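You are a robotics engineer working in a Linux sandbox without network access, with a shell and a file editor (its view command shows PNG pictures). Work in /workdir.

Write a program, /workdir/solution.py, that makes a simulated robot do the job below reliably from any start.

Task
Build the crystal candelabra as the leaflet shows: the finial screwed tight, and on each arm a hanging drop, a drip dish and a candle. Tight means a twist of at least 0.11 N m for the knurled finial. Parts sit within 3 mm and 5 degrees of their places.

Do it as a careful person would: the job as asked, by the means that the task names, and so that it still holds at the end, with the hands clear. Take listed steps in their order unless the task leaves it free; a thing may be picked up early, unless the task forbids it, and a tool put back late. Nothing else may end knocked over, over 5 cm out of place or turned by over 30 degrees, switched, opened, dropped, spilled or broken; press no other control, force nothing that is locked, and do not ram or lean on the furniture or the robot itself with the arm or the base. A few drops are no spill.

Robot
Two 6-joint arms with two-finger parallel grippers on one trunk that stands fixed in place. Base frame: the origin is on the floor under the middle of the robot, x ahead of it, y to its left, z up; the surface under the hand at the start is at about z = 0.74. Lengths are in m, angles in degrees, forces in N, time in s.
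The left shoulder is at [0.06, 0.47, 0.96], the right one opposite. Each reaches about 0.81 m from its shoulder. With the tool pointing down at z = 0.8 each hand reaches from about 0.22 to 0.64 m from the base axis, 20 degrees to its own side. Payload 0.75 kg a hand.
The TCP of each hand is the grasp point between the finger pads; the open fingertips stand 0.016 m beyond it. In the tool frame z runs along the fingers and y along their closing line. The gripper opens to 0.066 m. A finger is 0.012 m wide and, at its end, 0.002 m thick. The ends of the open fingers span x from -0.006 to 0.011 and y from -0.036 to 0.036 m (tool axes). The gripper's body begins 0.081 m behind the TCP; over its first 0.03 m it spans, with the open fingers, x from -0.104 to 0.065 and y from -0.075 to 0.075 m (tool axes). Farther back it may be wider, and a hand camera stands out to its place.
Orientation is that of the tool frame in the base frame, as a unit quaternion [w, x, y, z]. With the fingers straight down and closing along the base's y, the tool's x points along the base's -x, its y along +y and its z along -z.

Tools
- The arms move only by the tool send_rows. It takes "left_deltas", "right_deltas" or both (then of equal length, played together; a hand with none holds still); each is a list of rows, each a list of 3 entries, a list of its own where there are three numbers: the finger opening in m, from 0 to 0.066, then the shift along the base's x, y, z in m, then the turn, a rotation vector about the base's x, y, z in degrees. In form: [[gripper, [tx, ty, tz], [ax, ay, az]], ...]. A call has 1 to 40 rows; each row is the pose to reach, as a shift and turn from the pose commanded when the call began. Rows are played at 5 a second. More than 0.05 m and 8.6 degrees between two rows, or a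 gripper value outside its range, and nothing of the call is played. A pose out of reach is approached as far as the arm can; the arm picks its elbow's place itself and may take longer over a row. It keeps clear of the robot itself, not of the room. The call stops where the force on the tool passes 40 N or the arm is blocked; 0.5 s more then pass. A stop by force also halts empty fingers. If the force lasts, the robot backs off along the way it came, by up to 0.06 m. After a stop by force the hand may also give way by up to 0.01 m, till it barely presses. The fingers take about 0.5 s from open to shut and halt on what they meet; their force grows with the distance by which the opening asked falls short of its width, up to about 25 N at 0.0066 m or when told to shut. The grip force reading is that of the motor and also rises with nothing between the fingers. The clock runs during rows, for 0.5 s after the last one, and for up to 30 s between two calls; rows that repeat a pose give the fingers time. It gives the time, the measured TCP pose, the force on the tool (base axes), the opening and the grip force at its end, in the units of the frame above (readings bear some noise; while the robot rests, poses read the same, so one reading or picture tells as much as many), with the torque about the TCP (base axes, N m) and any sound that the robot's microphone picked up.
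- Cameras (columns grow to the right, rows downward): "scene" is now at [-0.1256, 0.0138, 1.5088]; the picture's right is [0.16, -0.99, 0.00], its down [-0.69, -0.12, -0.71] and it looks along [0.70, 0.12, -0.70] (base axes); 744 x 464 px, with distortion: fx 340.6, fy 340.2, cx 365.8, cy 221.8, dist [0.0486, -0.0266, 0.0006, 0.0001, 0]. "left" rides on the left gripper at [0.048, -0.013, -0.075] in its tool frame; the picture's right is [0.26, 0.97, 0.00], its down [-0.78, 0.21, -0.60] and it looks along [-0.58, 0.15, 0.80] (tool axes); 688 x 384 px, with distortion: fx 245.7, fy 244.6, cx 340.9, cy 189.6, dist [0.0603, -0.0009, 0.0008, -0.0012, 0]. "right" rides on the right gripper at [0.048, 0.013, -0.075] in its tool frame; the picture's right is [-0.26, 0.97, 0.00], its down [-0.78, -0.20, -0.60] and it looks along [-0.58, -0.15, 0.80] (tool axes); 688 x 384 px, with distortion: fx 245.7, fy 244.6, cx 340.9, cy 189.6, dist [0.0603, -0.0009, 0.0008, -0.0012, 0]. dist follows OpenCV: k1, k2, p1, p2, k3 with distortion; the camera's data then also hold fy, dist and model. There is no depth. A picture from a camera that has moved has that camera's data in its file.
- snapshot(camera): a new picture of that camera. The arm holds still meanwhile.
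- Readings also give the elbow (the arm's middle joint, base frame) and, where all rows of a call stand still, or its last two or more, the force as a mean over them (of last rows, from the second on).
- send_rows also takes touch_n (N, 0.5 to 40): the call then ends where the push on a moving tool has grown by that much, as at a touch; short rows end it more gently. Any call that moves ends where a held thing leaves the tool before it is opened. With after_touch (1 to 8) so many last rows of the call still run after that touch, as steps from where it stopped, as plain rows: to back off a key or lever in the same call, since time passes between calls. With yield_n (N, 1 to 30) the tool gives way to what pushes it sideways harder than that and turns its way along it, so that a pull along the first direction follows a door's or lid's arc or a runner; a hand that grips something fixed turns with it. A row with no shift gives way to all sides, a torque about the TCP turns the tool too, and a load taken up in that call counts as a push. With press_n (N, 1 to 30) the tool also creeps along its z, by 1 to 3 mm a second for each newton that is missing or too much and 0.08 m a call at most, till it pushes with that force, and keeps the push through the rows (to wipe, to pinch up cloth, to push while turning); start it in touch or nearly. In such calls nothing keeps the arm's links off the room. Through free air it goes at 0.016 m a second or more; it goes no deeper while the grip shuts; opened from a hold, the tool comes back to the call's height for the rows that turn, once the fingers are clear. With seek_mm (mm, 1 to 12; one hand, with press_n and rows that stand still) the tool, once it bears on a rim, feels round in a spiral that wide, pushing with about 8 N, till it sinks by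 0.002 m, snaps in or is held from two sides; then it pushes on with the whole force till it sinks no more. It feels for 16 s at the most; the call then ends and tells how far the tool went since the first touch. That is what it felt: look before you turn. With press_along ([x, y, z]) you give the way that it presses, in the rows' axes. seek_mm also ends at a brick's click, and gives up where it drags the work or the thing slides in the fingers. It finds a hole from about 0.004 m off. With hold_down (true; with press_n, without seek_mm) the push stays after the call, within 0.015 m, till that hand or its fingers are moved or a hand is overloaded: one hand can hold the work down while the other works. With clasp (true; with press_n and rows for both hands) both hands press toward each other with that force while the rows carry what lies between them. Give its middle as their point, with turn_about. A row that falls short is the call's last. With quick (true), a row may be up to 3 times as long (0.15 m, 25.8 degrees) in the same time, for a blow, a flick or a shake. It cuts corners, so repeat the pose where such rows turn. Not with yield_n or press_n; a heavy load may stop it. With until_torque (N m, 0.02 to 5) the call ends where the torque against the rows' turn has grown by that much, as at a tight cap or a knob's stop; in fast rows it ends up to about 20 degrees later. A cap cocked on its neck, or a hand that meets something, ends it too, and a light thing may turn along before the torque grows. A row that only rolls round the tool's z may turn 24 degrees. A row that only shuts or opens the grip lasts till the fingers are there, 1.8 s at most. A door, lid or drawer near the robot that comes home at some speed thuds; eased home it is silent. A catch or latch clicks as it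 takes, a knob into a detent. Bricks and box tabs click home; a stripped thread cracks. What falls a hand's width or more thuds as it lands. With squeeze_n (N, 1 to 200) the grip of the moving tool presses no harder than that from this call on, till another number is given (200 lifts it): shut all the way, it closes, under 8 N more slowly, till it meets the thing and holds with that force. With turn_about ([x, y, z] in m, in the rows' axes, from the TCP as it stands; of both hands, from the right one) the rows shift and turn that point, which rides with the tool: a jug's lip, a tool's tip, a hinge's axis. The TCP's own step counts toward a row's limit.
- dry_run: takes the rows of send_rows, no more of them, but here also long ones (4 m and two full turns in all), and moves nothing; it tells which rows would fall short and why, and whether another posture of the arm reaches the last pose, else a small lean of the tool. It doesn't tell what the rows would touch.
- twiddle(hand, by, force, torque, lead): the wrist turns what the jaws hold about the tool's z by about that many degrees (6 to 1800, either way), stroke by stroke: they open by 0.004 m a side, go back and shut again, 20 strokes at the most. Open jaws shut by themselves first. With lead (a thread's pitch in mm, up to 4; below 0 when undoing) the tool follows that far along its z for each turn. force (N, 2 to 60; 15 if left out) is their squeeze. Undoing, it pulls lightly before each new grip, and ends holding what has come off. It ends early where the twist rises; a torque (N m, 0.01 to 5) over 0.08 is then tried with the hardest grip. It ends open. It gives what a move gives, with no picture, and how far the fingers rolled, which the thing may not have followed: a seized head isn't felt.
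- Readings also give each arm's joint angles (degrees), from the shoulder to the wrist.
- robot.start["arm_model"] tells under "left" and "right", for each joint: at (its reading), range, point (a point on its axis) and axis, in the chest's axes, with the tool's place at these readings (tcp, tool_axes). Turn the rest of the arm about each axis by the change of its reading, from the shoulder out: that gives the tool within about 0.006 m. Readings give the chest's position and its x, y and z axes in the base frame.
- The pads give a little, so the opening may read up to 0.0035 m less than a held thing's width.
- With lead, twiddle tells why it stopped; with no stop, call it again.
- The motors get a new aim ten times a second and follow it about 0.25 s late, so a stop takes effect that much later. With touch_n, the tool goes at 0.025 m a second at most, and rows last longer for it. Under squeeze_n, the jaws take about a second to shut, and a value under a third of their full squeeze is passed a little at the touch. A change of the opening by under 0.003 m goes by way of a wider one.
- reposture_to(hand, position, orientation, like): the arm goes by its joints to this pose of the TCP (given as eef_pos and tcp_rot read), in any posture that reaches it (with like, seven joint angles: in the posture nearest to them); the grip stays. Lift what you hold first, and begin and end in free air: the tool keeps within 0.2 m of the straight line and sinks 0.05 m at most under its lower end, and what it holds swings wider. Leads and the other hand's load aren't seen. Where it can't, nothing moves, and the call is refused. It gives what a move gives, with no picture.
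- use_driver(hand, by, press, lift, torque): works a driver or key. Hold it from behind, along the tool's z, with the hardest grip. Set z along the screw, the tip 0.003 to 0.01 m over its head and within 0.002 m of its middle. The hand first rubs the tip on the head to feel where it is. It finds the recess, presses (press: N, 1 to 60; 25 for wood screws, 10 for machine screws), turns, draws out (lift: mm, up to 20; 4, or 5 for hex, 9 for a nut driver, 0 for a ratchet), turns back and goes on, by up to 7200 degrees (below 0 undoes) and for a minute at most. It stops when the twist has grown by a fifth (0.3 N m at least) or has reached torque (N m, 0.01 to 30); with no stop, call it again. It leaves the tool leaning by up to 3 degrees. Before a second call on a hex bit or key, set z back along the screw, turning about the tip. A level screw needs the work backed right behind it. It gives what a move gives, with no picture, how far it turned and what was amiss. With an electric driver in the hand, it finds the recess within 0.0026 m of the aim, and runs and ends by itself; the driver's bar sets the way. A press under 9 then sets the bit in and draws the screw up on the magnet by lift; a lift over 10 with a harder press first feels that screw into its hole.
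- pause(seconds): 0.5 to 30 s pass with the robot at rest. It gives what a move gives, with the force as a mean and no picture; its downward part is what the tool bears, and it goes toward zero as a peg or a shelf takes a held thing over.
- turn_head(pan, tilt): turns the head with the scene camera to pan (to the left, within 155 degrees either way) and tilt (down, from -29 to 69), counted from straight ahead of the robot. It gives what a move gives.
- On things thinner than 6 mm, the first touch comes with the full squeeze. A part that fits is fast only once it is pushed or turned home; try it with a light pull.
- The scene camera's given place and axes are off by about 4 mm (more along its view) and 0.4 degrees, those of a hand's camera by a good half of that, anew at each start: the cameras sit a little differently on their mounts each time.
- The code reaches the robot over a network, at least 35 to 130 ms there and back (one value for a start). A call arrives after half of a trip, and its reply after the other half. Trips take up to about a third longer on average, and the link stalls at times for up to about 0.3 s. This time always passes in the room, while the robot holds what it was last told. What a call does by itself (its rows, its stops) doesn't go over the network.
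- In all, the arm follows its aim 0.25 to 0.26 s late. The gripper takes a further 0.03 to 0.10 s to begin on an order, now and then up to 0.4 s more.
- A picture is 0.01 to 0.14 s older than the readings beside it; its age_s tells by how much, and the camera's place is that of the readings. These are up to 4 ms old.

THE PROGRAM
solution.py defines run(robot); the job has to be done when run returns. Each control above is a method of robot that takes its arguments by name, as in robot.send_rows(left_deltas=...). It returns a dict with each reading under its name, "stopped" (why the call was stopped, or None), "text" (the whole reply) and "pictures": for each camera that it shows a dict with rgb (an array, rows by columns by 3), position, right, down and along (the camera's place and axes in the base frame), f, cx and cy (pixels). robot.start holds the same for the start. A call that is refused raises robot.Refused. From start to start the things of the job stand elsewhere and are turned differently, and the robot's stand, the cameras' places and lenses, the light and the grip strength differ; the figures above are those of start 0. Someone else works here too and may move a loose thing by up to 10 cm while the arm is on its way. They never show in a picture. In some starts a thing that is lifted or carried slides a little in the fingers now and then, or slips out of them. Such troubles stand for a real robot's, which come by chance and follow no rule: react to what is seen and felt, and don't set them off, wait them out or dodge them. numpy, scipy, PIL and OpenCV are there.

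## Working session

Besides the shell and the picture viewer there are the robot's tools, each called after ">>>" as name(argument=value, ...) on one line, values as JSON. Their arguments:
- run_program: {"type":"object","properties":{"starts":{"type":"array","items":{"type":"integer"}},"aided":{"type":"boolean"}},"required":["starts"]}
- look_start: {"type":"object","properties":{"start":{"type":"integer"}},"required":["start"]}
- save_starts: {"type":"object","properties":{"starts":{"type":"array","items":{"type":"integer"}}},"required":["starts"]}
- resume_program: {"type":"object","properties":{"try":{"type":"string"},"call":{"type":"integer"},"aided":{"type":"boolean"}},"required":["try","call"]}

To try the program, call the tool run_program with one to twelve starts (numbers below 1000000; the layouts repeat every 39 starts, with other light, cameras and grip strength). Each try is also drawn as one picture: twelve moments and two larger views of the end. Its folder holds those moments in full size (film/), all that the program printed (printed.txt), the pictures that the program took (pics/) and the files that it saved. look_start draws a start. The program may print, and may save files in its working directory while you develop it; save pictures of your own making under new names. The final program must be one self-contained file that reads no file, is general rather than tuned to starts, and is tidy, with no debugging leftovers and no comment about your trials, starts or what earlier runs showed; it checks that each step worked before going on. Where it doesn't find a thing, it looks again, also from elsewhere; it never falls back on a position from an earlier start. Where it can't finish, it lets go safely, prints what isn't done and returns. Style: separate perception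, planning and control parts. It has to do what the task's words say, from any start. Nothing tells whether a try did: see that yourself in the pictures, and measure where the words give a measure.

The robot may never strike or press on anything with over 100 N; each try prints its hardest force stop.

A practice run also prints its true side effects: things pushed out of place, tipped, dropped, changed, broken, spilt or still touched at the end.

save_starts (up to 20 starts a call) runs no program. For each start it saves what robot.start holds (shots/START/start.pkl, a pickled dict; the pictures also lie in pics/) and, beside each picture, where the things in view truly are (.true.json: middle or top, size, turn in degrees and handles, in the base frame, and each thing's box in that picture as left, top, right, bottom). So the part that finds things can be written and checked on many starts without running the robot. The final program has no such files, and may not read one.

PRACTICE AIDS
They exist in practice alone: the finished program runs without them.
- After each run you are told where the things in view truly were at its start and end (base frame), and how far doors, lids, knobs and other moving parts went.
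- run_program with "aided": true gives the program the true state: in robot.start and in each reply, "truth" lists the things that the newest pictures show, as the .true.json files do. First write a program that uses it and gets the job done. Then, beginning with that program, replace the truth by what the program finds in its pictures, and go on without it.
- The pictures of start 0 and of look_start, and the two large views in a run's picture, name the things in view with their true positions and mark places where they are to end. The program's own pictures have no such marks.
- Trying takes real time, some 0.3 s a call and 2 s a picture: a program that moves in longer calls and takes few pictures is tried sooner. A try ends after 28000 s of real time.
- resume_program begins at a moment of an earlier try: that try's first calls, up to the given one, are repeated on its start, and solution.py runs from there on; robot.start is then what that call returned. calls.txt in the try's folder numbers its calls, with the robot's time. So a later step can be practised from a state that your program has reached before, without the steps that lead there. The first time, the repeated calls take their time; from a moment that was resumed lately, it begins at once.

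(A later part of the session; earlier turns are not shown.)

>>> run_program(starts=[3,6,9,14,19,25,61,39,59,68,56,51], aided=true)

```text
start 3: the program ran to its end; ended at 1384 s after 547 calls; force stops 0; side effects: none; picture: runs/023_start3/film.png
truly, at the start (base frame, m): candelabra stand middle [0.451, 0.193, 0.857], turned -11.0 degrees; scroll arm middle [0.355, 0.431, 0.804], turned -87.0 degrees; crystal drop middle [0.319, -0.092, 0.794], turned -94.0 degrees; pink drip dish middle [0.552, -0.323, 0.754], turned 5.0 degrees; cream candle middle [0.529, -0.105, 0.815], turned -94.0 degrees; scroll arm middle [0.455, 0.436, 0.804], turned -87.0 degrees; crystal drop middle [0.315, -0.172, 0.794], turned -94.0 degrees; pink drip dish middle [0.352, 0.016, 0.747], turned -40.0 degrees; cream candle middle [0.524, -0.185, 0.815], turned -94.0 degrees; scroll arm middle [0.561, 0.575, 0.768], turned -126.0 degrees; crystal drop middle [0.309, -0.251, 0.794], turned -94.0 degrees; pink drip dish middle [0.435, -0.143, 0.761], turned -96.0 degrees; cream candle middle [0.518, -0.264, 0.815], turned -94.0 degrees; pink glass column middle [0.638, 0.418, 0.792], turned 139.0 degrees; knurled finial middle [0.415, 0.623, 0.753], turned 172.0 degrees; candle board middle [0.424, -0.178, 0.764], turned -94.0 degrees
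truly, at the end (base frame, m): candelabra stand middle [0.451, 0.193, 0.857], turned -11.0 degrees; scroll arm middle [0.469, 0.284, 0.876], turned 79.0 degrees; crystal drop middle [0.48, 0.341, 0.847], turned 53.0 degrees; pink drip dish middle [0.552, -0.323, 0.754], turned 5.0 degrees; cream candle middle [0.529, -0.105, 0.815], turned -94.0 degrees; scroll arm middle [0.363, 0.163, 0.876], turned -161.0 degrees; crystal drop middle [0.31, 0.144, 0.847], turned -52.0 degrees; pink drip dish middle [0.352, 0.016, 0.747], turned -40.0 degrees; cream candle middle [0.524, -0.185, 0.815], turned -94.0 degrees; scroll arm middle [0.52, 0.132, 0.876], turned -41.0 degrees; crystal drop middle [0.547, 0.059, 0.749], turned 61.0 degrees; pink drip dish middle [0.435, -0.143, 0.761], turned -96.0 degrees; cream candle middle [0.518, -0.264, 0.815], turned -94.0 degrees; pink glass column middle [0.45, 0.194, 0.91], turned -145.0 degrees; knurled finial middle [0.451, 0.193, 0.988], turned -163.0 degrees; chutney middle [0.36, -0.67, 0.771], turned -103.0 degrees
Setback('the next step failed too often')

start 6: the program ran to its end; ended at 1808 s after 755 calls; force stops 0; side effects: none; picture: runs/023_start6/film.png
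truly, at the start (base frame, m): candelabra stand middle [0.502, 0.117, 0.857], turned -9.0 degrees; scroll arm middle [0.364, 0.401, 0.804], turned -89.0 degrees; crystal drop middle [0.367, -0.087, 0.794], turned -93.0 degrees; pink drip dish middle [0.42, -0.389, 0.747], turned -138.0 degrees; cream candle middle [0.577, -0.096, 0.815], turned -93.0 degrees; scroll arm middle [0.412, 0.478, 0.77], turned -62.0 degrees; crystal drop middle [0.364, -0.167, 0.794], turned -93.0 degrees; pink drip dish middle [0.433, -0.207, 0.761], turned -159.0 degrees; cream candle middle [0.573, -0.176, 0.815], turned -93.0 degrees; scroll arm middle [0.568, 0.437, 0.793], turned 82.0 degrees; crystal drop middle [0.361, -0.247, 0.794], turned -93.0 degrees; pink drip dish middle [0.668, -0.213, 0.747], turned -33.0 degrees; cream candle middle [0.57, -0.256, 0.815], turned -93.0 degrees; pink glass column middle [0.431, 0.26, 0.792], turned 148.0 degrees; knurled finial middle [0.341, 0.521, 0.779], turned -77.0 degrees; candle board middle [0.474, -0.171, 0.764], turned -93.0 degrees
truly, at the end (base frame, m): candelabra stand middle [0.397, 0.162, 0.857], turned -7.0 degrees; scroll arm middle [0.471, 0.106, 0.875], turned -37.0 degrees; crystal drop middle [0.259, 0.102, 0.846], turned -75.0 degrees; pink drip dish middle [0.298, 0.119, 0.896], turned -63.0 degrees; cream candle middle [0.41, 0.272, 0.953], turned 149.0 degrees; scroll arm middle [0.312, 0.126, 0.875], turned -157.0 degrees; crystal drop middle [0.415, 0.312, 0.846], turned -94.0 degrees; pink drip dish middle [0.41, 0.269, 0.896], turned 16.0 degrees; cream candle middle [0.296, 0.119, 0.953], turned -126.0 degrees; scroll arm middle [0.408, 0.254, 0.875], turned 83.0 degrees; crystal drop middle [0.517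, 0.072, 0.847], turned -136.0 degrees; pink drip dish middle [0.482, 0.096, 0.896], turned -54.0 degrees; cream candle middle [0.484, 0.094, 0.953], turned -142.0 degrees; pink glass column middle [0.397, 0.163, 0.91], turned 97.0 degrees; knurled finial middle [0.397, 0.162, 0.988], turned 46.0 degrees; arm board middle [0.463, 0.44, 0.764], turned -89.0 degrees
ok

start 9: the program ran to its end; ended at 2363 s after 1012 calls; force stops 0; side effects: none; picture: runs/023_start9/film.png
truly, at the start (base frame, m): candelabra stand middle [0.507, 0.104, 0.857], turned -102.0 degrees; scroll arm middle [0.355, 0.326, 0.793], turned 115.0 degrees; crystal drop middle [0.325, -0.166, 0.794], turned -90.0 degrees; pink drip dish middle [0.306, 0.034, 0.747], turned 179.0 degrees; cream candle middle [0.535, -0.166, 0.815], turned -90.0 degrees; scroll arm middle [0.437, 0.33, 0.804], turned -90.0 degrees; crystal drop middle [0.326, -0.246, 0.794], turned -90.0 degrees; pink drip dish middle [0.567, -0.057, 0.747], turned -118.0 degrees; cream candle middle [0.535, -0.246, 0.815], turned -90.0 degrees; scroll arm middle [0.57, 0.342, 0.77], turned -123.0 degrees; crystal drop middle [0.326, -0.326, 0.794], turned -90.0 degrees; pink drip dish middle [0.448, -0.424, 0.747], turned -124.0 degrees; cream candle middle [0.535, -0.326, 0.815], turned -90.0 degrees; pink glass column middle [0.436, 0.544, 0.756], turned 10.0 degrees; knurled finial middle [0.513, 0.538, 0.765], turned -170.0 degrees; arm board middle [0.437, 0.367, 0.764], turned -90.0 degrees
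truly, at the end (base frame, m): candelabra stand middle [0.394, 0.121, 0.857], turned -105.0 degrees; scroll arm middle [0.328, 0.057, 0.875], turned -135.0 degrees; crystal drop middle [0.287, 0.016, 0.846], turned 101.0 degrees; pink drip dish middle [0.367, 0.225, 0.896], turned 152.0 degrees; cream candle middle [0.316, 0.044, 0.953], turned 36.0 degrees; scroll arm middle [0.483, 0.097, 0.875], turned -15.0 degrees; crystal drop middle [0.311, 0.339, 0.763], turned -162.0 degrees; pink drip dish middle [0.497, 0.092, 0.896], turned -58.0 degrees; cream candle middle [0.5, 0.092, 0.953], turned 16.0 degrees; scroll arm middle [0.37, 0.211, 0.876], turned 105.0 degrees; crystal drop middle [0.538, 0.082, 0.846], turned 44.0 degrees; pink drip dish middle [0.317, 0.046, 0.896], turned 41.0 degrees; cream candle middle [0.366, 0.227, 0.953], turned -153.0 degrees; pink glass column middle [0.394, 0.122, 0.91], turned 6.0 degrees; knurled finial middle [0.394, 0.121, 0.988], turned -124.0 degrees; arm board middle [0.437, 0.367, 0.764], turned -90.0 degrees
ok

start 14: the program ran to its end; ended at 1869 s after 743 calls; force stops 0; side effects: none; picture: runs/023_start14/film.png
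truly, at the start (base frame, m): candelabra stand middle [0.433, 0.096, 0.857], turned 69.0 degrees; scroll arm middle [0.375, 0.434, 0.804], turned -97.0 degrees; crystal drop middle [0.375, -0.125, 0.794], turned -90.0 degrees; pink drip dish middle [0.506, -0.387, 0.747], turned 63.0 degrees; cream candle middle [0.585, -0.125, 0.815], turned -90.0 degrees; scroll arm middle [0.474, 0.422, 0.804], turned -97.0 degrees; crystal drop middle [0.375, -0.205, 0.794], turned -90.0 degrees; pink drip dish middle [0.671, -0.24, 0.751], turned -69.0 degrees; cream candle middle [0.585, -0.205, 0.815], turned -90.0 degrees; scroll arm middle [0.565, 0.389, 0.77], turned 84.0 degrees; crystal drop middle [0.375, -0.285, 0.794], turned -90.0 degrees; pink drip dish middle [0.387, -0.357, 0.747], turned -78.0 degrees; cream candle middle [0.585, -0.285, 0.815], turned -90.0 degrees; pink glass column middle [0.677, 0.335, 0.763], turned -68.0 degrees; knurled finial middle [0.428, 0.459, 0.779], turned -8.0 degrees; candle board middle [0.485, -0.205, 0.764], turned -90.0 degrees
truly, at the end (base frame, m): candelabra stand middle [0.432, 0.096, 0.857], turned 69.0 degrees; scroll arm middle [0.346, 0.13, 0.875], turned 159.0 degrees; crystal drop middle [0.455, -0.052, 0.846], turned -8.0 degrees; pink drip dish middle [0.449, -0.01, 0.896], turned -107.0 degrees; cream candle middle [0.518, 0.165, 0.953], turned -51.0 degrees; scroll arm middle [0.505, 0.154, 0.876], turned 39.0 degrees; crystal drop middle [0.293, 0.149, 0.846], turned -26.0 degrees; pink drip dish middle [0.516, 0.163, 0.896], turned -166.0 degrees; cream candle middle [0.449, -0.013, 0.953], turned -174.0 degrees; scroll arm middle [0.446, 0.005, 0.875], turned -81.0 degrees; crystal drop middle [0.549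, 0.189, 0.847], turned -78.0 degrees; pink drip dish middle [0.331, 0.136, 0.896], turned -172.0 degrees; cream candle middle [0.329, 0.136, 0.953], turned 91.0 degrees; pink glass column middle [0.433, 0.096, 0.91], turned -119.0 degrees; knurled finial middle [0.432, 0.096, 0.988], turned -71.0 degrees; arm board middle [0.479, 0.459, 0.764], turned -97.0 degrees
ok

start 19: the program ran to its end; ended at 1705 s after 725 calls; force stops 0; side effects: none; picture: runs/023_start19/film.png
truly, at the start (base frame, m): candelabra stand middle [0.356, -0.03, 0.857], turned 17.0 degrees; scroll arm middle [0.289, 0.318, 0.804], turned -85.0 degrees; crystal drop middle [0.275, -0.214, 0.794], turned -90.0 degrees; pink drip dish middle [0.527, -0.098, 0.747], turned -81.0 degrees; cream candle middle [0.485, -0.212, 0.815], turned -90.0 degrees; scroll arm middle [0.389, 0.326, 0.804], turned -85.0 degrees; crystal drop middle [0.276, -0.294, 0.794], turned -90.0 degrees; pink drip dish middle [0.298, -0.461, 0.747], turned 5.0 degrees; cream candle middle [0.486, -0.292, 0.815], turned -90.0 degrees; scroll arm middle [0.489, 0.334, 0.804], turned -85.0 degrees; crystal drop middle [0.277, -0.374, 0.794], turned -90.0 degrees; pink drip dish middle [0.578, -0.337, 0.747], turned -17.0 degrees; cream candle middle [0.486, -0.372, 0.815], turned -90.0 degrees; pink glass column middle [0.429, 0.508, 0.792], turned 100.0 degrees; knurled finial middle [0.251, 0.455, 0.779], turned -94.0 degrees; candle board middle [0.386, -0.293, 0.764], turned -90.0 degrees
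truly, at the end (base frame, m): candelabra stand middle [0.356, -0.031, 0.857], turned 17.0 degrees; scroll arm middle [0.293, -0.098, 0.875], turned -133.0 degrees; crystal drop middle [0.254, -0.14, 0.847], turned 158.0 degrees; pink drip dish middle [0.325, 0.072, 0.896], turned -163.0 degrees; cream candle middle [0.463, -0.055, 0.953], turned -48.0 degrees; scroll arm middle [0.446, -0.051, 0.875], turned -13.0 degrees; crystal drop middle [0.502, -0.064, 0.846], turned 94.0 degrees; pink drip dish middle [0.462, -0.055, 0.896], turned -10.0 degrees; cream candle middle [0.323, 0.074, 0.953], turned 0.0 degrees; scroll arm middle [0.329, 0.058, 0.875], turned 107.0 degrees; crystal drop middle [0.312, 0.112, 0.846], turned 105.0 degrees; pink drip dish middle [0.283, -0.11, 0.896], turned 102.0 degrees; cream candle middle [0.28, -0.111, 0.953], turned 64.0 degrees; pink glass column middle [0.356, -0.03, 0.91], turned 8.0 degrees; knurled finial middle [0.356, -0.031, 0.988], turned -13.0 degrees; arm board middle [0.386, 0.362, 0.764], turned -85.0 degrees
ok

start 25: the program ran to its end; ended at 3134 s after 1343 calls; force stops 0; side effects: none; picture: runs/023_start25/film.png
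truly, at the start (base frame, m): candelabra stand middle [0.448, 0.062, 0.857], turned -8.0 degrees; scroll arm middle [0.289, 0.285, 0.804], turned -89.0 degrees; crystal drop middle [0.29, -0.197, 0.794], turned -91.0 degrees; pink drip dish middle [0.407, -0.095, 0.747], turned 92.0 degrees; cream candle middle [0.5, -0.199, 0.815], turned -91.0 degrees; scroll arm middle [0.389, 0.288, 0.804], turned -89.0 degrees; crystal drop middle [0.29, -0.277, 0.794], turned -91.0 degrees; pink drip dish middle [0.581, -0.372, 0.752], turned -115.0 degrees; cream candle middle [0.499, -0.279, 0.815], turned -91.0 degrees; scroll arm middle [0.489, 0.29, 0.804], turned -89.0 degrees; crystal drop middle [0.289, -0.357, 0.794], turned -91.0 degrees; pink drip dish middle [0.386, -0.476, 0.747], turned -134.0 degrees; cream candle middle [0.498, -0.359, 0.815], turned -91.0 degrees; pink glass column middle [0.547, 0.258, 0.806], turned 164.0 degrees; knurled finial middle [0.362, 0.487, 0.765], turned 108.0 degrees; candle board middle [0.399, -0.278, 0.764], turned -91.0 degrees
truly, at the end (base frame, m): candelabra stand middle [0.413, 0.082, 0.857], turned -9.0 degrees; scroll arm middle [0.327, 0.048, 0.875], turned -159.0 degrees; crystal drop middle [0.272, 0.027, 0.846], turned 145.0 degrees; pink drip dish middle [0.43, 0.189, 0.896], turned 7.0 degrees; cream candle middle [0.31, 0.041, 0.953], turned 31.0 degrees; scroll arm middle [0.485, 0.023, 0.876], turned -39.0 degrees; crystal drop middle [0.53, -0.013, 0.847], turned 64.0 degrees; pink drip dish middle [0.312, 0.042, 0.896], turned -59.0 degrees; cream candle middle [0.497, 0.011, 0.953], turned -1.0 degrees; scroll arm middle [0.427, 0.173, 0.875], turned 81.0 degrees; crystal drop middle [0.435, 0.229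, 0.846], turned 130.0 degrees; pink drip dish middle [0.496, 0.013, 0.896], turned 51.0 degrees; cream candle middle [0.43, 0.191, 0.953], turned 177.0 degrees; pink glass column middle [0.414, 0.082, 0.91], turned 69.0 degrees; knurled finial middle [0.413, 0.082, 0.988], turned -135.0 degrees; arm board middle [0.389, 0.325, 0.764], turned -89.0 degrees
ok

start 61: the program ran to its end; ended at 1851 s after 765 calls; force stops 0; side effects: none; picture: runs/023_start61/film.png
truly, at the start (base frame, m): candelabra stand middle [0.37, 0.198, 0.857], turned 164.0 degrees; scroll arm middle [0.339, 0.424, 0.804], turned -95.0 degrees; crystal drop middle [0.348, -0.047, 0.794], turned -103.0 degrees; pink drip dish middle [0.394, -0.276, 0.755], turned 17.0 degrees; cream candle middle [0.553, -0.095, 0.815], turned -103.0 degrees; scroll arm middle [0.451, 0.354, 0.768], turned 57.0 degrees; crystal drop middle [0.331, -0.125, 0.794], turned -103.0 degrees; pink drip dish middle [0.585, 0.065, 0.747], turned 103.0 degrees; cream candle middle [0.535, -0.173, 0.815], turned -103.0 degrees; scroll arm middle [0.538, 0.408, 0.804], turned -95.0 degrees; crystal drop middle [0.312, -0.203, 0.794], turned -103.0 degrees; pink drip dish middle [0.615, -0.207, 0.751], turned 165.0 degrees; cream candle middle [0.516, -0.251, 0.815], turned -103.0 degrees; pink glass column middle [0.412, 0.535, 0.806], turned -9.0 degrees; knurled finial middle [0.598, 0.496, 0.779], turned 133.0 degrees; candle board middle [0.437, -0.15, 0.764], turned -103.0 degrees
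truly, at the end (base frame, m): candelabra stand middle [0.37, 0.198, 0.857], turned 164.0 degrees; scroll arm middle [0.46, 0.221, 0.875], turned 14.0 degrees; crystal drop middle [0.516, 0.236, 0.846], turned 19.0 degrees; pink drip dish middle [0.341, 0.095, 0.896], turned -121.0 degrees; cream candle middle [0.293, 0.277, 0.953], turned 178.0 degrees; scroll arm middle [0.345, 0.109, 0.875], turned -106.0 degrees; crystal drop middle [0.329, 0.054, 0.846], turned -72.0 degrees; pink drip dish middle [0.474, 0.226, 0.896], turned 107.0 degrees; cream candle middle [0.476, 0.226, 0.953], turned 87.0 degrees; scroll arm middle [0.305, 0.265, 0.875], turned 134.0 degrees; crystal drop middle [0.265, 0.305, 0.846], turned 23.0 degrees; pink drip dish middle [0.296, 0.276, 0.896], turned -59.0 degrees; cream candle middle [0.34, 0.093, 0.953], turned -153.0 degrees; pink glass column middle [0.369, 0.199, 0.91], turned -87.0 degrees; knurled finial middle [0.37, 0.198, 0.988], turned -157.0 degrees; chutney middle [0.36, -0.67, 0.771], turned -103.0 degrees
ok

start 39: the program ran to its end; ended at 1803 s after 733 calls; force stops 0; side effects: none; picture: runs/023_start39/film.png
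truly, at the start (base frame, m): candelabra stand middle [0.368, -0.024, 0.857], turned 82.0 degrees; scroll arm middle [0.3, 0.235, 0.804], turned -84.0 degrees; crystal drop middle [0.274, -0.226, 0.794], turned -90.0 degrees; pink drip dish middle [0.457, -0.478, 0.747], turned 10.0 degrees; cream candle middle [0.485, -0.225, 0.815], turned -90.0 degrees; scroll arm middle [0.407, 0.421, 0.759], turned -167.0 degrees; crystal drop middle [0.276, -0.306, 0.794], turned -90.0 degrees; pink drip dish middle [0.534, -0.093, 0.747], turned -167.0 degrees; cream candle middle [0.485, -0.305, 0.815], turned -90.0 degrees; scroll arm middle [0.401, 0.273, 0.77], turned -134.0 degrees; crystal drop middle [0.276, -0.386, 0.794], turned -90.0 degrees; pink drip dish middle [0.549, -0.424, 0.755], turned -41.0 degrees; cream candle middle [0.485, -0.385, 0.815], turned -90.0 degrees; pink glass column middle [0.564, 0.353, 0.792], turned -92.0 degrees; knurled finial middle [0.304, 0.501, 0.765], turned -176.0 degrees; candle board middle [0.385, -0.305, 0.764], turned -90.0 degrees
truly, at the end (base frame, m): candelabra stand middle [0.388, -0.052, 0.857], turned 81.0 degrees; scroll arm middle [0.297, -0.038, 0.875], turned 171.0 degrees; crystal drop middle [0.441, -0.192, 0.847], turned 99.0 degrees; pink drip dish middle [0.427, -0.154, 0.896], turned -154.0 degrees; cream candle middle [0.457, 0.034, 0.953], turned -103.0 degrees; scroll arm middle [0.446, 0.02, 0.875], turned 51.0 degrees; crystal drop middle [0.241, -0.03, 0.846], turned 48.0 degrees; pink drip dish middle [0.456, 0.032, 0.896], turned 61.0 degrees; cream candle middle [0.427, -0.156, 0.953], turned -163.0 degrees; scroll arm middle [0.421, -0.138, 0.876], turned -69.0 degrees; crystal drop middle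 [0.481, 0.066, 0.846], turned -145.0 degrees; pink drip dish middle [0.282, -0.035, 0.896], turned 52.0 degrees; cream candle middle [0.279, -0.036, 0.953], turned -66.0 degrees; pink glass column middle [0.388, -0.051, 0.91], turned 174.0 degrees; knurled finial middle [0.388, -0.052, 0.988], turned -13.0 degrees; candle board middle [0.385, -0.305, 0.764], turned -90.0 degrees
ok

start 59: the program ran to its end; ended at 2884 s after 1254 calls; force stops 0; side effects: none; picture: runs/023_start59/film.png
truly, at the start (base frame, m): candelabra stand middle [0.46, -0.031, 0.857], turned -89.0 degrees; scroll arm middle [0.344, 0.297, 0.804], turned -86.0 degrees; crystal drop middle [0.324, -0.176, 0.794], turned -90.0 degrees; pink drip dish middle [0.422, -0.438, 0.747], turned 107.0 degrees; cream candle middle [0.535, -0.175, 0.815], turned -90.0 degrees; scroll arm middle [0.412, 0.397, 0.77], turned 73.0 degrees; crystal drop middle [0.326, -0.256, 0.794], turned -90.0 degrees; pink drip dish middle [0.307, 0.039, 0.747], turned 173.0 degrees; cream candle middle [0.535, -0.255, 0.815], turned -90.0 degrees; scroll arm middle [0.543, 0.31, 0.804], turned -86.0 degrees; crystal drop middle [0.326, -0.336, 0.794], turned -90.0 degrees; pink drip dish middle [0.39, -0.333, 0.761], turned -11.0 degrees; cream candle middle [0.535, -0.335, 0.815], turned -90.0 degrees; pink glass column middle [0.38, 0.565, 0.792], turned 52.0 degrees; knurled finial middle [0.644, 0.308, 0.753], turned 93.0 degrees; candle board middle [0.435, -0.255, 0.764], turned -90.0 degrees
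truly, at the end (base frame, m): candelabra stand middle [0.409, 0.091, 0.857], turned -90.0 degrees; scroll arm middle [0.363, 0.171, 0.876], turned 120.0 degrees; crystal drop middle [0.335, -0.039, 0.847], turned -134.0 degrees; pink drip dish middle [0.422, -0.438, 0.747], turned 107.0 degrees; cream candle middle [0.535, -0.175, 0.815], turned -90.0 degrees; scroll arm middle [0.501, 0.091, 0.876], turned 0.0 degrees; crystal drop middle [0.559, 0.091, 0.847], turned 33.0 degrees; pink drip dish middle [0.307, 0.039, 0.747], turned 173.0 degrees; cream candle middle [0.535, -0.255, 0.815], turned -90.0 degrees; scroll arm middle [0.363, 0.011, 0.876], turned -120.0 degrees; crystal drop middle [0.514, 0.301, 0.763], turned -1.0 degrees; pink drip dish middle [0.39, -0.333, 0.761], turned -11.0 degrees; cream candle middle [0.535, -0.335, 0.815], turned -90.0 degrees; pink glass column middle [0.408, 0.091, 0.91], turned 115.0 degrees; knurled finial middle [0.409, 0.091, 0.988], turned 142.0 degrees; arm board middle [0.44, 0.341, 0.764], turned -86.0 degrees
Setback('the next step failed too often')

start 68: the program ran to its end; ended at 2320 s after 970 calls; force stops 0; side effects: none; picture: runs/023_start68/film.png
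truly, at the start (base frame, m): candelabra stand middle [0.488, 0.023, 0.857], turned 139.0 degrees; scroll arm middle [0.319, 0.371, 0.804], turned -97.0 degrees; crystal drop middle [0.339, -0.173, 0.794], turned -90.0 degrees; pink drip dish middle [0.329, -0.012, 0.747], turned 3.0 degrees; cream candle middle [0.55, -0.171, 0.815], turned -90.0 degrees; scroll arm middle [0.418, 0.358, 0.804], turned -97.0 degrees; crystal drop middle [0.341, -0.253, 0.794], turned -90.0 degrees; pink drip dish middle [0.467, -0.18, 0.761], turned -160.0 degrees; cream candle middle [0.55, -0.251, 0.815], turned -90.0 degrees; scroll arm middle [0.573, 0.331, 0.773], turned -116.0 degrees; crystal drop middle [0.341, -0.333, 0.794], turned -90.0 degrees; pink drip dish middle [0.461, -0.382, 0.756], turned -92.0 degrees; cream candle middle [0.551, -0.331, 0.815], turned -90.0 degrees; pink glass column middle [0.591, 0.474, 0.806], turned -8.0 degrees; knurled finial middle [0.345, 0.18, 0.765], turned -107.0 degrees; arm board middle [0.423, 0.395, 0.764], turned -97.0 degrees
truly, at the end (base frame, m): candelabra stand middle [0.364, 0.11, 0.857], turned 142.0 degrees; scroll arm middle [0.456, 0.096, 0.875], turned -8.0 degrees; crystal drop middle [0.271, -0.007, 0.846], turned -40.0 degrees; pink drip dish middle [0.323, 0.21, 0.896], turned -16.0 degrees; cream candle middle [0.296, 0.024, 0.953], turned 27.0 degrees; scroll arm middle [0.329, 0.196, 0.875], turned 112.0 degrees; crystal drop middle [0.512, 0.087, 0.846], turned 27.0 degrees; pink drip dish middle [0.47, 0.094, 0.896], turned -44.0 degrees; cream candle middle [0.473, 0.093, 0.953], turned 26.0 degrees; scroll arm middle [0.307, 0.037, 0.875], turned -128.0 degrees; crystal drop middle [0.309, 0.249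, 0.847], turned 17.0 degrees; pink drip dish middle [0.297, 0.026, 0.896], turned 31.0 degrees; cream candle middle [0.323, 0.213, 0.953], turned 16.0 degrees; pink glass column middle [0.363, 0.11, 0.91], turned -157.0 degrees; knurled finial middle [0.364, 0.11, 0.988], turned 164.0 degrees; arm board middle [0.423, 0.395, 0.764], turned -97.0 degrees
ok

start 56: the program ran to its end; ended at 3268 s after 1400 calls; force stops 0; side effects: candelabra drop2 is still touched; picture: runs/023_start56/film.png
truly, at the start (base frame, m): candelabra stand middle [0.483, 0.116, 0.857], turned 118.0 degrees; scroll arm middle [0.346, 0.418, 0.804], turned -82.0 degrees; crystal drop middle [0.319, -0.136, 0.794], turned -91.0 degrees; pink drip dish middle [0.309, 0.181, 0.747], turned -18.0 degrees; cream candle middle [0.53, -0.141, 0.815], turned -91.0 degrees; scroll arm middle [0.457, 0.382, 0.768], turned 72.0 degrees; crystal drop middle [0.318, -0.216, 0.794], turned -91.0 degrees; pink drip dish middle [0.34, -0.062, 0.747], turned -96.0 degrees; cream candle middle [0.528, -0.221, 0.815], turned -91.0 degrees; scroll arm middle [0.544, 0.444, 0.804], turned -82.0 degrees; crystal drop middle [0.316, -0.296, 0.794], turned -91.0 degrees; pink drip dish middle [0.431, -0.251, 0.761], turned 10.0 degrees; cream candle middle [0.526, -0.301, 0.815], turned -91.0 degrees; pink glass column middle [0.534, 0.554, 0.806], turned 159.0 degrees; knurled finial middle [0.595, 0.472, 0.779], turned -89.0 degrees; candle board middle [0.428, -0.218, 0.764], turned -91.0 degrees
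truly, at the end (base frame, m): candelabra stand middle [0.377, 0.093, 0.857], turned 119.0 degrees; scroll arm middle [0.457, 0.046, 0.876], turned -31.0 degrees; pink drip dish middle [0.309, 0.181, 0.747], turned -18.0 degrees; cream candle middle [0.53, -0.141, 0.815], turned -91.0 degrees; scroll arm middle [0.296, 0.048, 0.876], turned -151.0 degrees; crystal drop middle [0.507, 0.017, 0.847], turned 16.0 degrees; pink drip dish middle [0.34, -0.062, 0.747], turned -96.0 degrees; cream candle middle [0.528, -0.221, 0.815], turned -91.0 degrees; scroll arm middle [0.378, 0.185, 0.876], turned 89.0 degrees; crystal drop middle [0.378, 0.265, 0.852], turned -128.0 degrees; pink drip dish middle [0.431, -0.251, 0.761], turned 10.0 degrees; cream candle middle [0.526, -0.301, 0.815], turned -91.0 degrees; pink glass column middle [0.377, 0.093, 0.91], turned 9.0 degrees; knurled finial middle [0.377, 0.093, 0.988], turned -36.0 degrees; arm board middle [0.44, 0.468, 0.764], turned -82.0 degrees
TimeoutError('budget')

start 51: the program ran to its end; ended at 1417 s after 558 calls; force stops 0; side effects: none; picture: runs/023_start51/film.png
truly, at the start (base frame, m): candelabra stand middle [0.414, 0.074, 0.857], turned 62.0 degrees; scroll arm middle [0.331, 0.336, 0.774], turned -138.0 degrees; crystal drop middle [0.335, -0.163, 0.794], turned -92.0 degrees; pink drip dish middle [0.601, -0.375, 0.755], turned -12.0 degrees; cream candle middle [0.545, -0.169, 0.815], turned -92.0 degrees; scroll arm middle [0.457, 0.335, 0.804], turned -86.0 degrees; crystal drop middle [0.333, -0.243, 0.794], turned -92.0 degrees; pink drip dish middle [0.592, -0.044, 0.747], turned 173.0 degrees; cream candle middle [0.543, -0.249, 0.815], turned -92.0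 degrees; scroll arm middle [0.648, 0.47, 0.756], turned -70.0 degrees; crystal drop middle [0.331, -0.323, 0.794], turned -92.0 degrees; pink drip dish middle [0.599, -0.292, 0.761], turned 77.0 degrees; cream candle middle [0.54, -0.329, 0.815], turned -92.0 degrees; pink glass column middle [0.543, 0.239, 0.792], turned -47.0 degrees; knurled finial middle [0.482, 0.541, 0.765], turned 179.0 degrees; arm board middle [0.454, 0.372, 0.764], turned -86.0 degrees
truly, at the end (base frame, m): candelabra stand middle [0.414, 0.074, 0.857], turned 62.0 degrees; scroll arm middle [0.492, 0.123, 0.876], turned 32.0 degrees; crystal drop middle [0.42, -0.076, 0.847], turned 143.0 degrees; pink drip dish middle [0.418, -0.034, 0.896], turned 126.0 degrees; cream candle middle [0.545, -0.169, 0.815], turned -92.0 degrees; scroll arm middle [0.331, 0.116, 0.876], turned 153.0 degrees; crystal drop middle [0.281, 0.143, 0.847], turned -144.0 degrees; pink drip dish middle [0.57, 0.023, 0.747], turned 164.0 degrees; cream candle middle [0.542, -0.249, 0.815], turned -92.0 degrees; scroll arm middle [0.418, -0.018, 0.875], turned -88.0 degrees; crystal drop middle [0.54, 0.154, 0.847], turned 65.0 degrees; pink drip dish middle [0.317, 0.122, 0.896], turned 24.0 degrees; cream candle middle [0.387, -0.328, 0.815], turned -68.0 degrees; pink glass column middle [0.413, 0.074, 0.91], turned -48.0 degrees; knurled finial middle [0.414, 0.074, 0.988], turned -154.0 degrees; arm board middle [0.454, 0.371, 0.764], turned -86.0 degrees
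Setback('the next step failed too often')
```

```bash
cd /workdir; ls; ls runs | tail -30; wc -l src/*
```

```text
backup
dev
pics
runs
shots
solution.py
src
start0
021_start25
021_start26
021_start3
021_start33
021_start4
021_start9
022_start13
022_start14
022_start16
022_start19
022_start2
022_start25
022_start26
022_start3
022_start33
022_start4
022_start6
022_start9
023_start14
023_start19
023_start25
023_start3
023_start39
023_start51
023_start56
023_start59
023_start6
023_start61
023_start68
023_start9
    18 src/00_head.py
   165 src/10_geometry.py
   380 src/20_models.py
   302 src/30_pictures.py
   291 src/32_world.py
   256 src/40_finding.py
   642 src/50_planning.py
   161 src/60_control.py
   500 src/70_skills.py
   188 src/80_job.py
  2903 total
```

```bash
cd /workdir; export OMP_NUM_THREADS=1 OPENBLAS_NUM_THREADS=1; python dev/fin.py 023
```

```text
023_start14  colu ([1,-1,-1],0) fini ([0,0,-8],0)  arm ([2,-1,-2],2,0) ([1,-1,-3],2,0) ([1,0,-3],2,0) drop ([-1,-1,-5],2) ([-1,0,-6],2) ([0,0,-6],2) dish ([1,-1,-3],2) ([2,-1,-3],2) ([1,0,-3],2) cand ([4,0,-4],2) ([4,0,-4],2) ([4,0,-4],2)
023_start19  colu ([0,1,-1],0) fini ([0,0,-8],0)  arm ([1,1,-3],2,0) ([1,0,-3],2,0) ([0,0,-3],2,0) drop ([-1,1,-6],2) ([-1,0,-6],2) ([-1,0,-5],2) dish ([2,0,-3],2) ([1,0,-3],2) ([1,0,-3],2) cand ([3,1,-4],2) ([4,1,-4],2) ([4,-1,-4],2)
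023_start25  colu ([1,1,-1],0) fini ([0,0,-8],0)  arm ([2,-1,-2],3,0) ([1,0,-3],2,0) ([1,1,-3],2,0) drop ([1,0,-5],3) ([-2,1,-6],2) ([1,1,-6],2) dish ([2,-1,-3],3) ([2,0,-3],2) ([2,1,-3],2) cand ([4,-2,-4],3) ([4,0,-4],2) ([5,1,-4],2)
023_start3  colu ([-1,0,-1],0) fini ([0,0,-8],0)  arm ([1,-1,-2],2,0) ([1,0,-2],2,0) ([1,0,-2],2,0) drop ([-1,-3,5],5) ([1,0,-5],2) ([-1,0,-5],2) dish  cand 
023_start39  colu ([1,1,-1],0) fini ([0,0,-8],0)  arm ([1,0,-3],2,0) ([1,0,-3],2,0) ([1,0,-2],2,0) drop ([0,2,-6],2) ([-2,1,-6],2) ([-1,-1,-5],2) dish ([2,0,-3],2) ([1,0,-3],2) ([3,0,-3],2) cand ([4,0,-4],2) ([4,1,-4],2) ([5,-1,-4],2)
023_start51  colu ([-1,1,-1],0) fini ([0,0,-8],0)  arm ([1,0,-2],2,0) ([1,2,-2],3,1) ([1,1,-3],2,0) drop ([-1,1,-5],2) ([0,2,-5],3) ([0,1,-5],2) dish ([2,3,-3],3) ([2,0,-3],2) cand 
023_start56  colu ([0,0,-1],0) fini ([0,0,-8],0)  arm ([0,1,-2],2,0) ([1,0,-2],2,0) ([1,1,-2],2,0) drop ([1,1,-5],2) ([0,2,-5],2) dish  cand 
023_start59  colu ([1,-1,-1],0) fini ([0,0,-8],0)  arm ([1,0,-2],2,0) ([0,0,-2],2,0) ([1,0,-2],2,0) drop ([-1,1,-5],2) ([0,0,-5],2) dish  cand 
023_start6  colu ([-1,1,-1],0) fini ([0,0,-8],0)  arm ([1,0,-3],2,0) ([1,0,-3],2,0) ([1,0,-3],2,0) drop ([0,0,-5],2) ([1,0,-6],2) ([0,1,-6],2) dish ([1,-2,-3],2) ([2,0,-3],2) ([2,1,-3],2) cand ([4,-2,-4],2) ([5,1,-4],2) ([4,0,-4],2)
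023_start61  colu ([1,0,-1],0) fini ([0,0,-8],0)  arm ([2,0,-3],2,0) ([1,1,-3],2,0) ([1,1,-3],2,0) drop ([0,1,-6],2) ([0,0,-6],2) ([1,2,-6],2) dish ([1,-1,-3],2) ([1,1,-3],2) ([1,2,-3],2) cand ([4,1,-4],2) ([3,0,-4],2) ([3,2,-4],2)
023_start68  colu ([0,1,-1],0) fini ([0,0,-8],0)  arm ([1,0,-3],2,0) ([1,0,-3],2,0) ([2,-1,-3],2,0) drop ([-1,-1,-5],2) ([-1,-1,-6],2) ([0,-2,-6],2) dish ([2,1,-3],2) ([1,-1,-3],2) ([1,-1,-3],2) cand ([5,-1,-4],2) ([3,-1,-4],2) ([4,-2,-4],2)
023_start9  colu ([-1,-1,-1],0) fini ([0,0,-8],0)  arm ([0,-1,-3],2,0) ([1,0,-3],2,0) ([2,0,-2],2,0) drop ([0,-1,-6],2) ([-1,0,-6],2) ([-1,-1,-5],2) dish ([1,-1,-3],2) ([1,-1,-3],2) ([1,-1,-3],2) cand ([3,-1,-4],2) ([4,-1,-4],2) ([3,0,-4],2)
```

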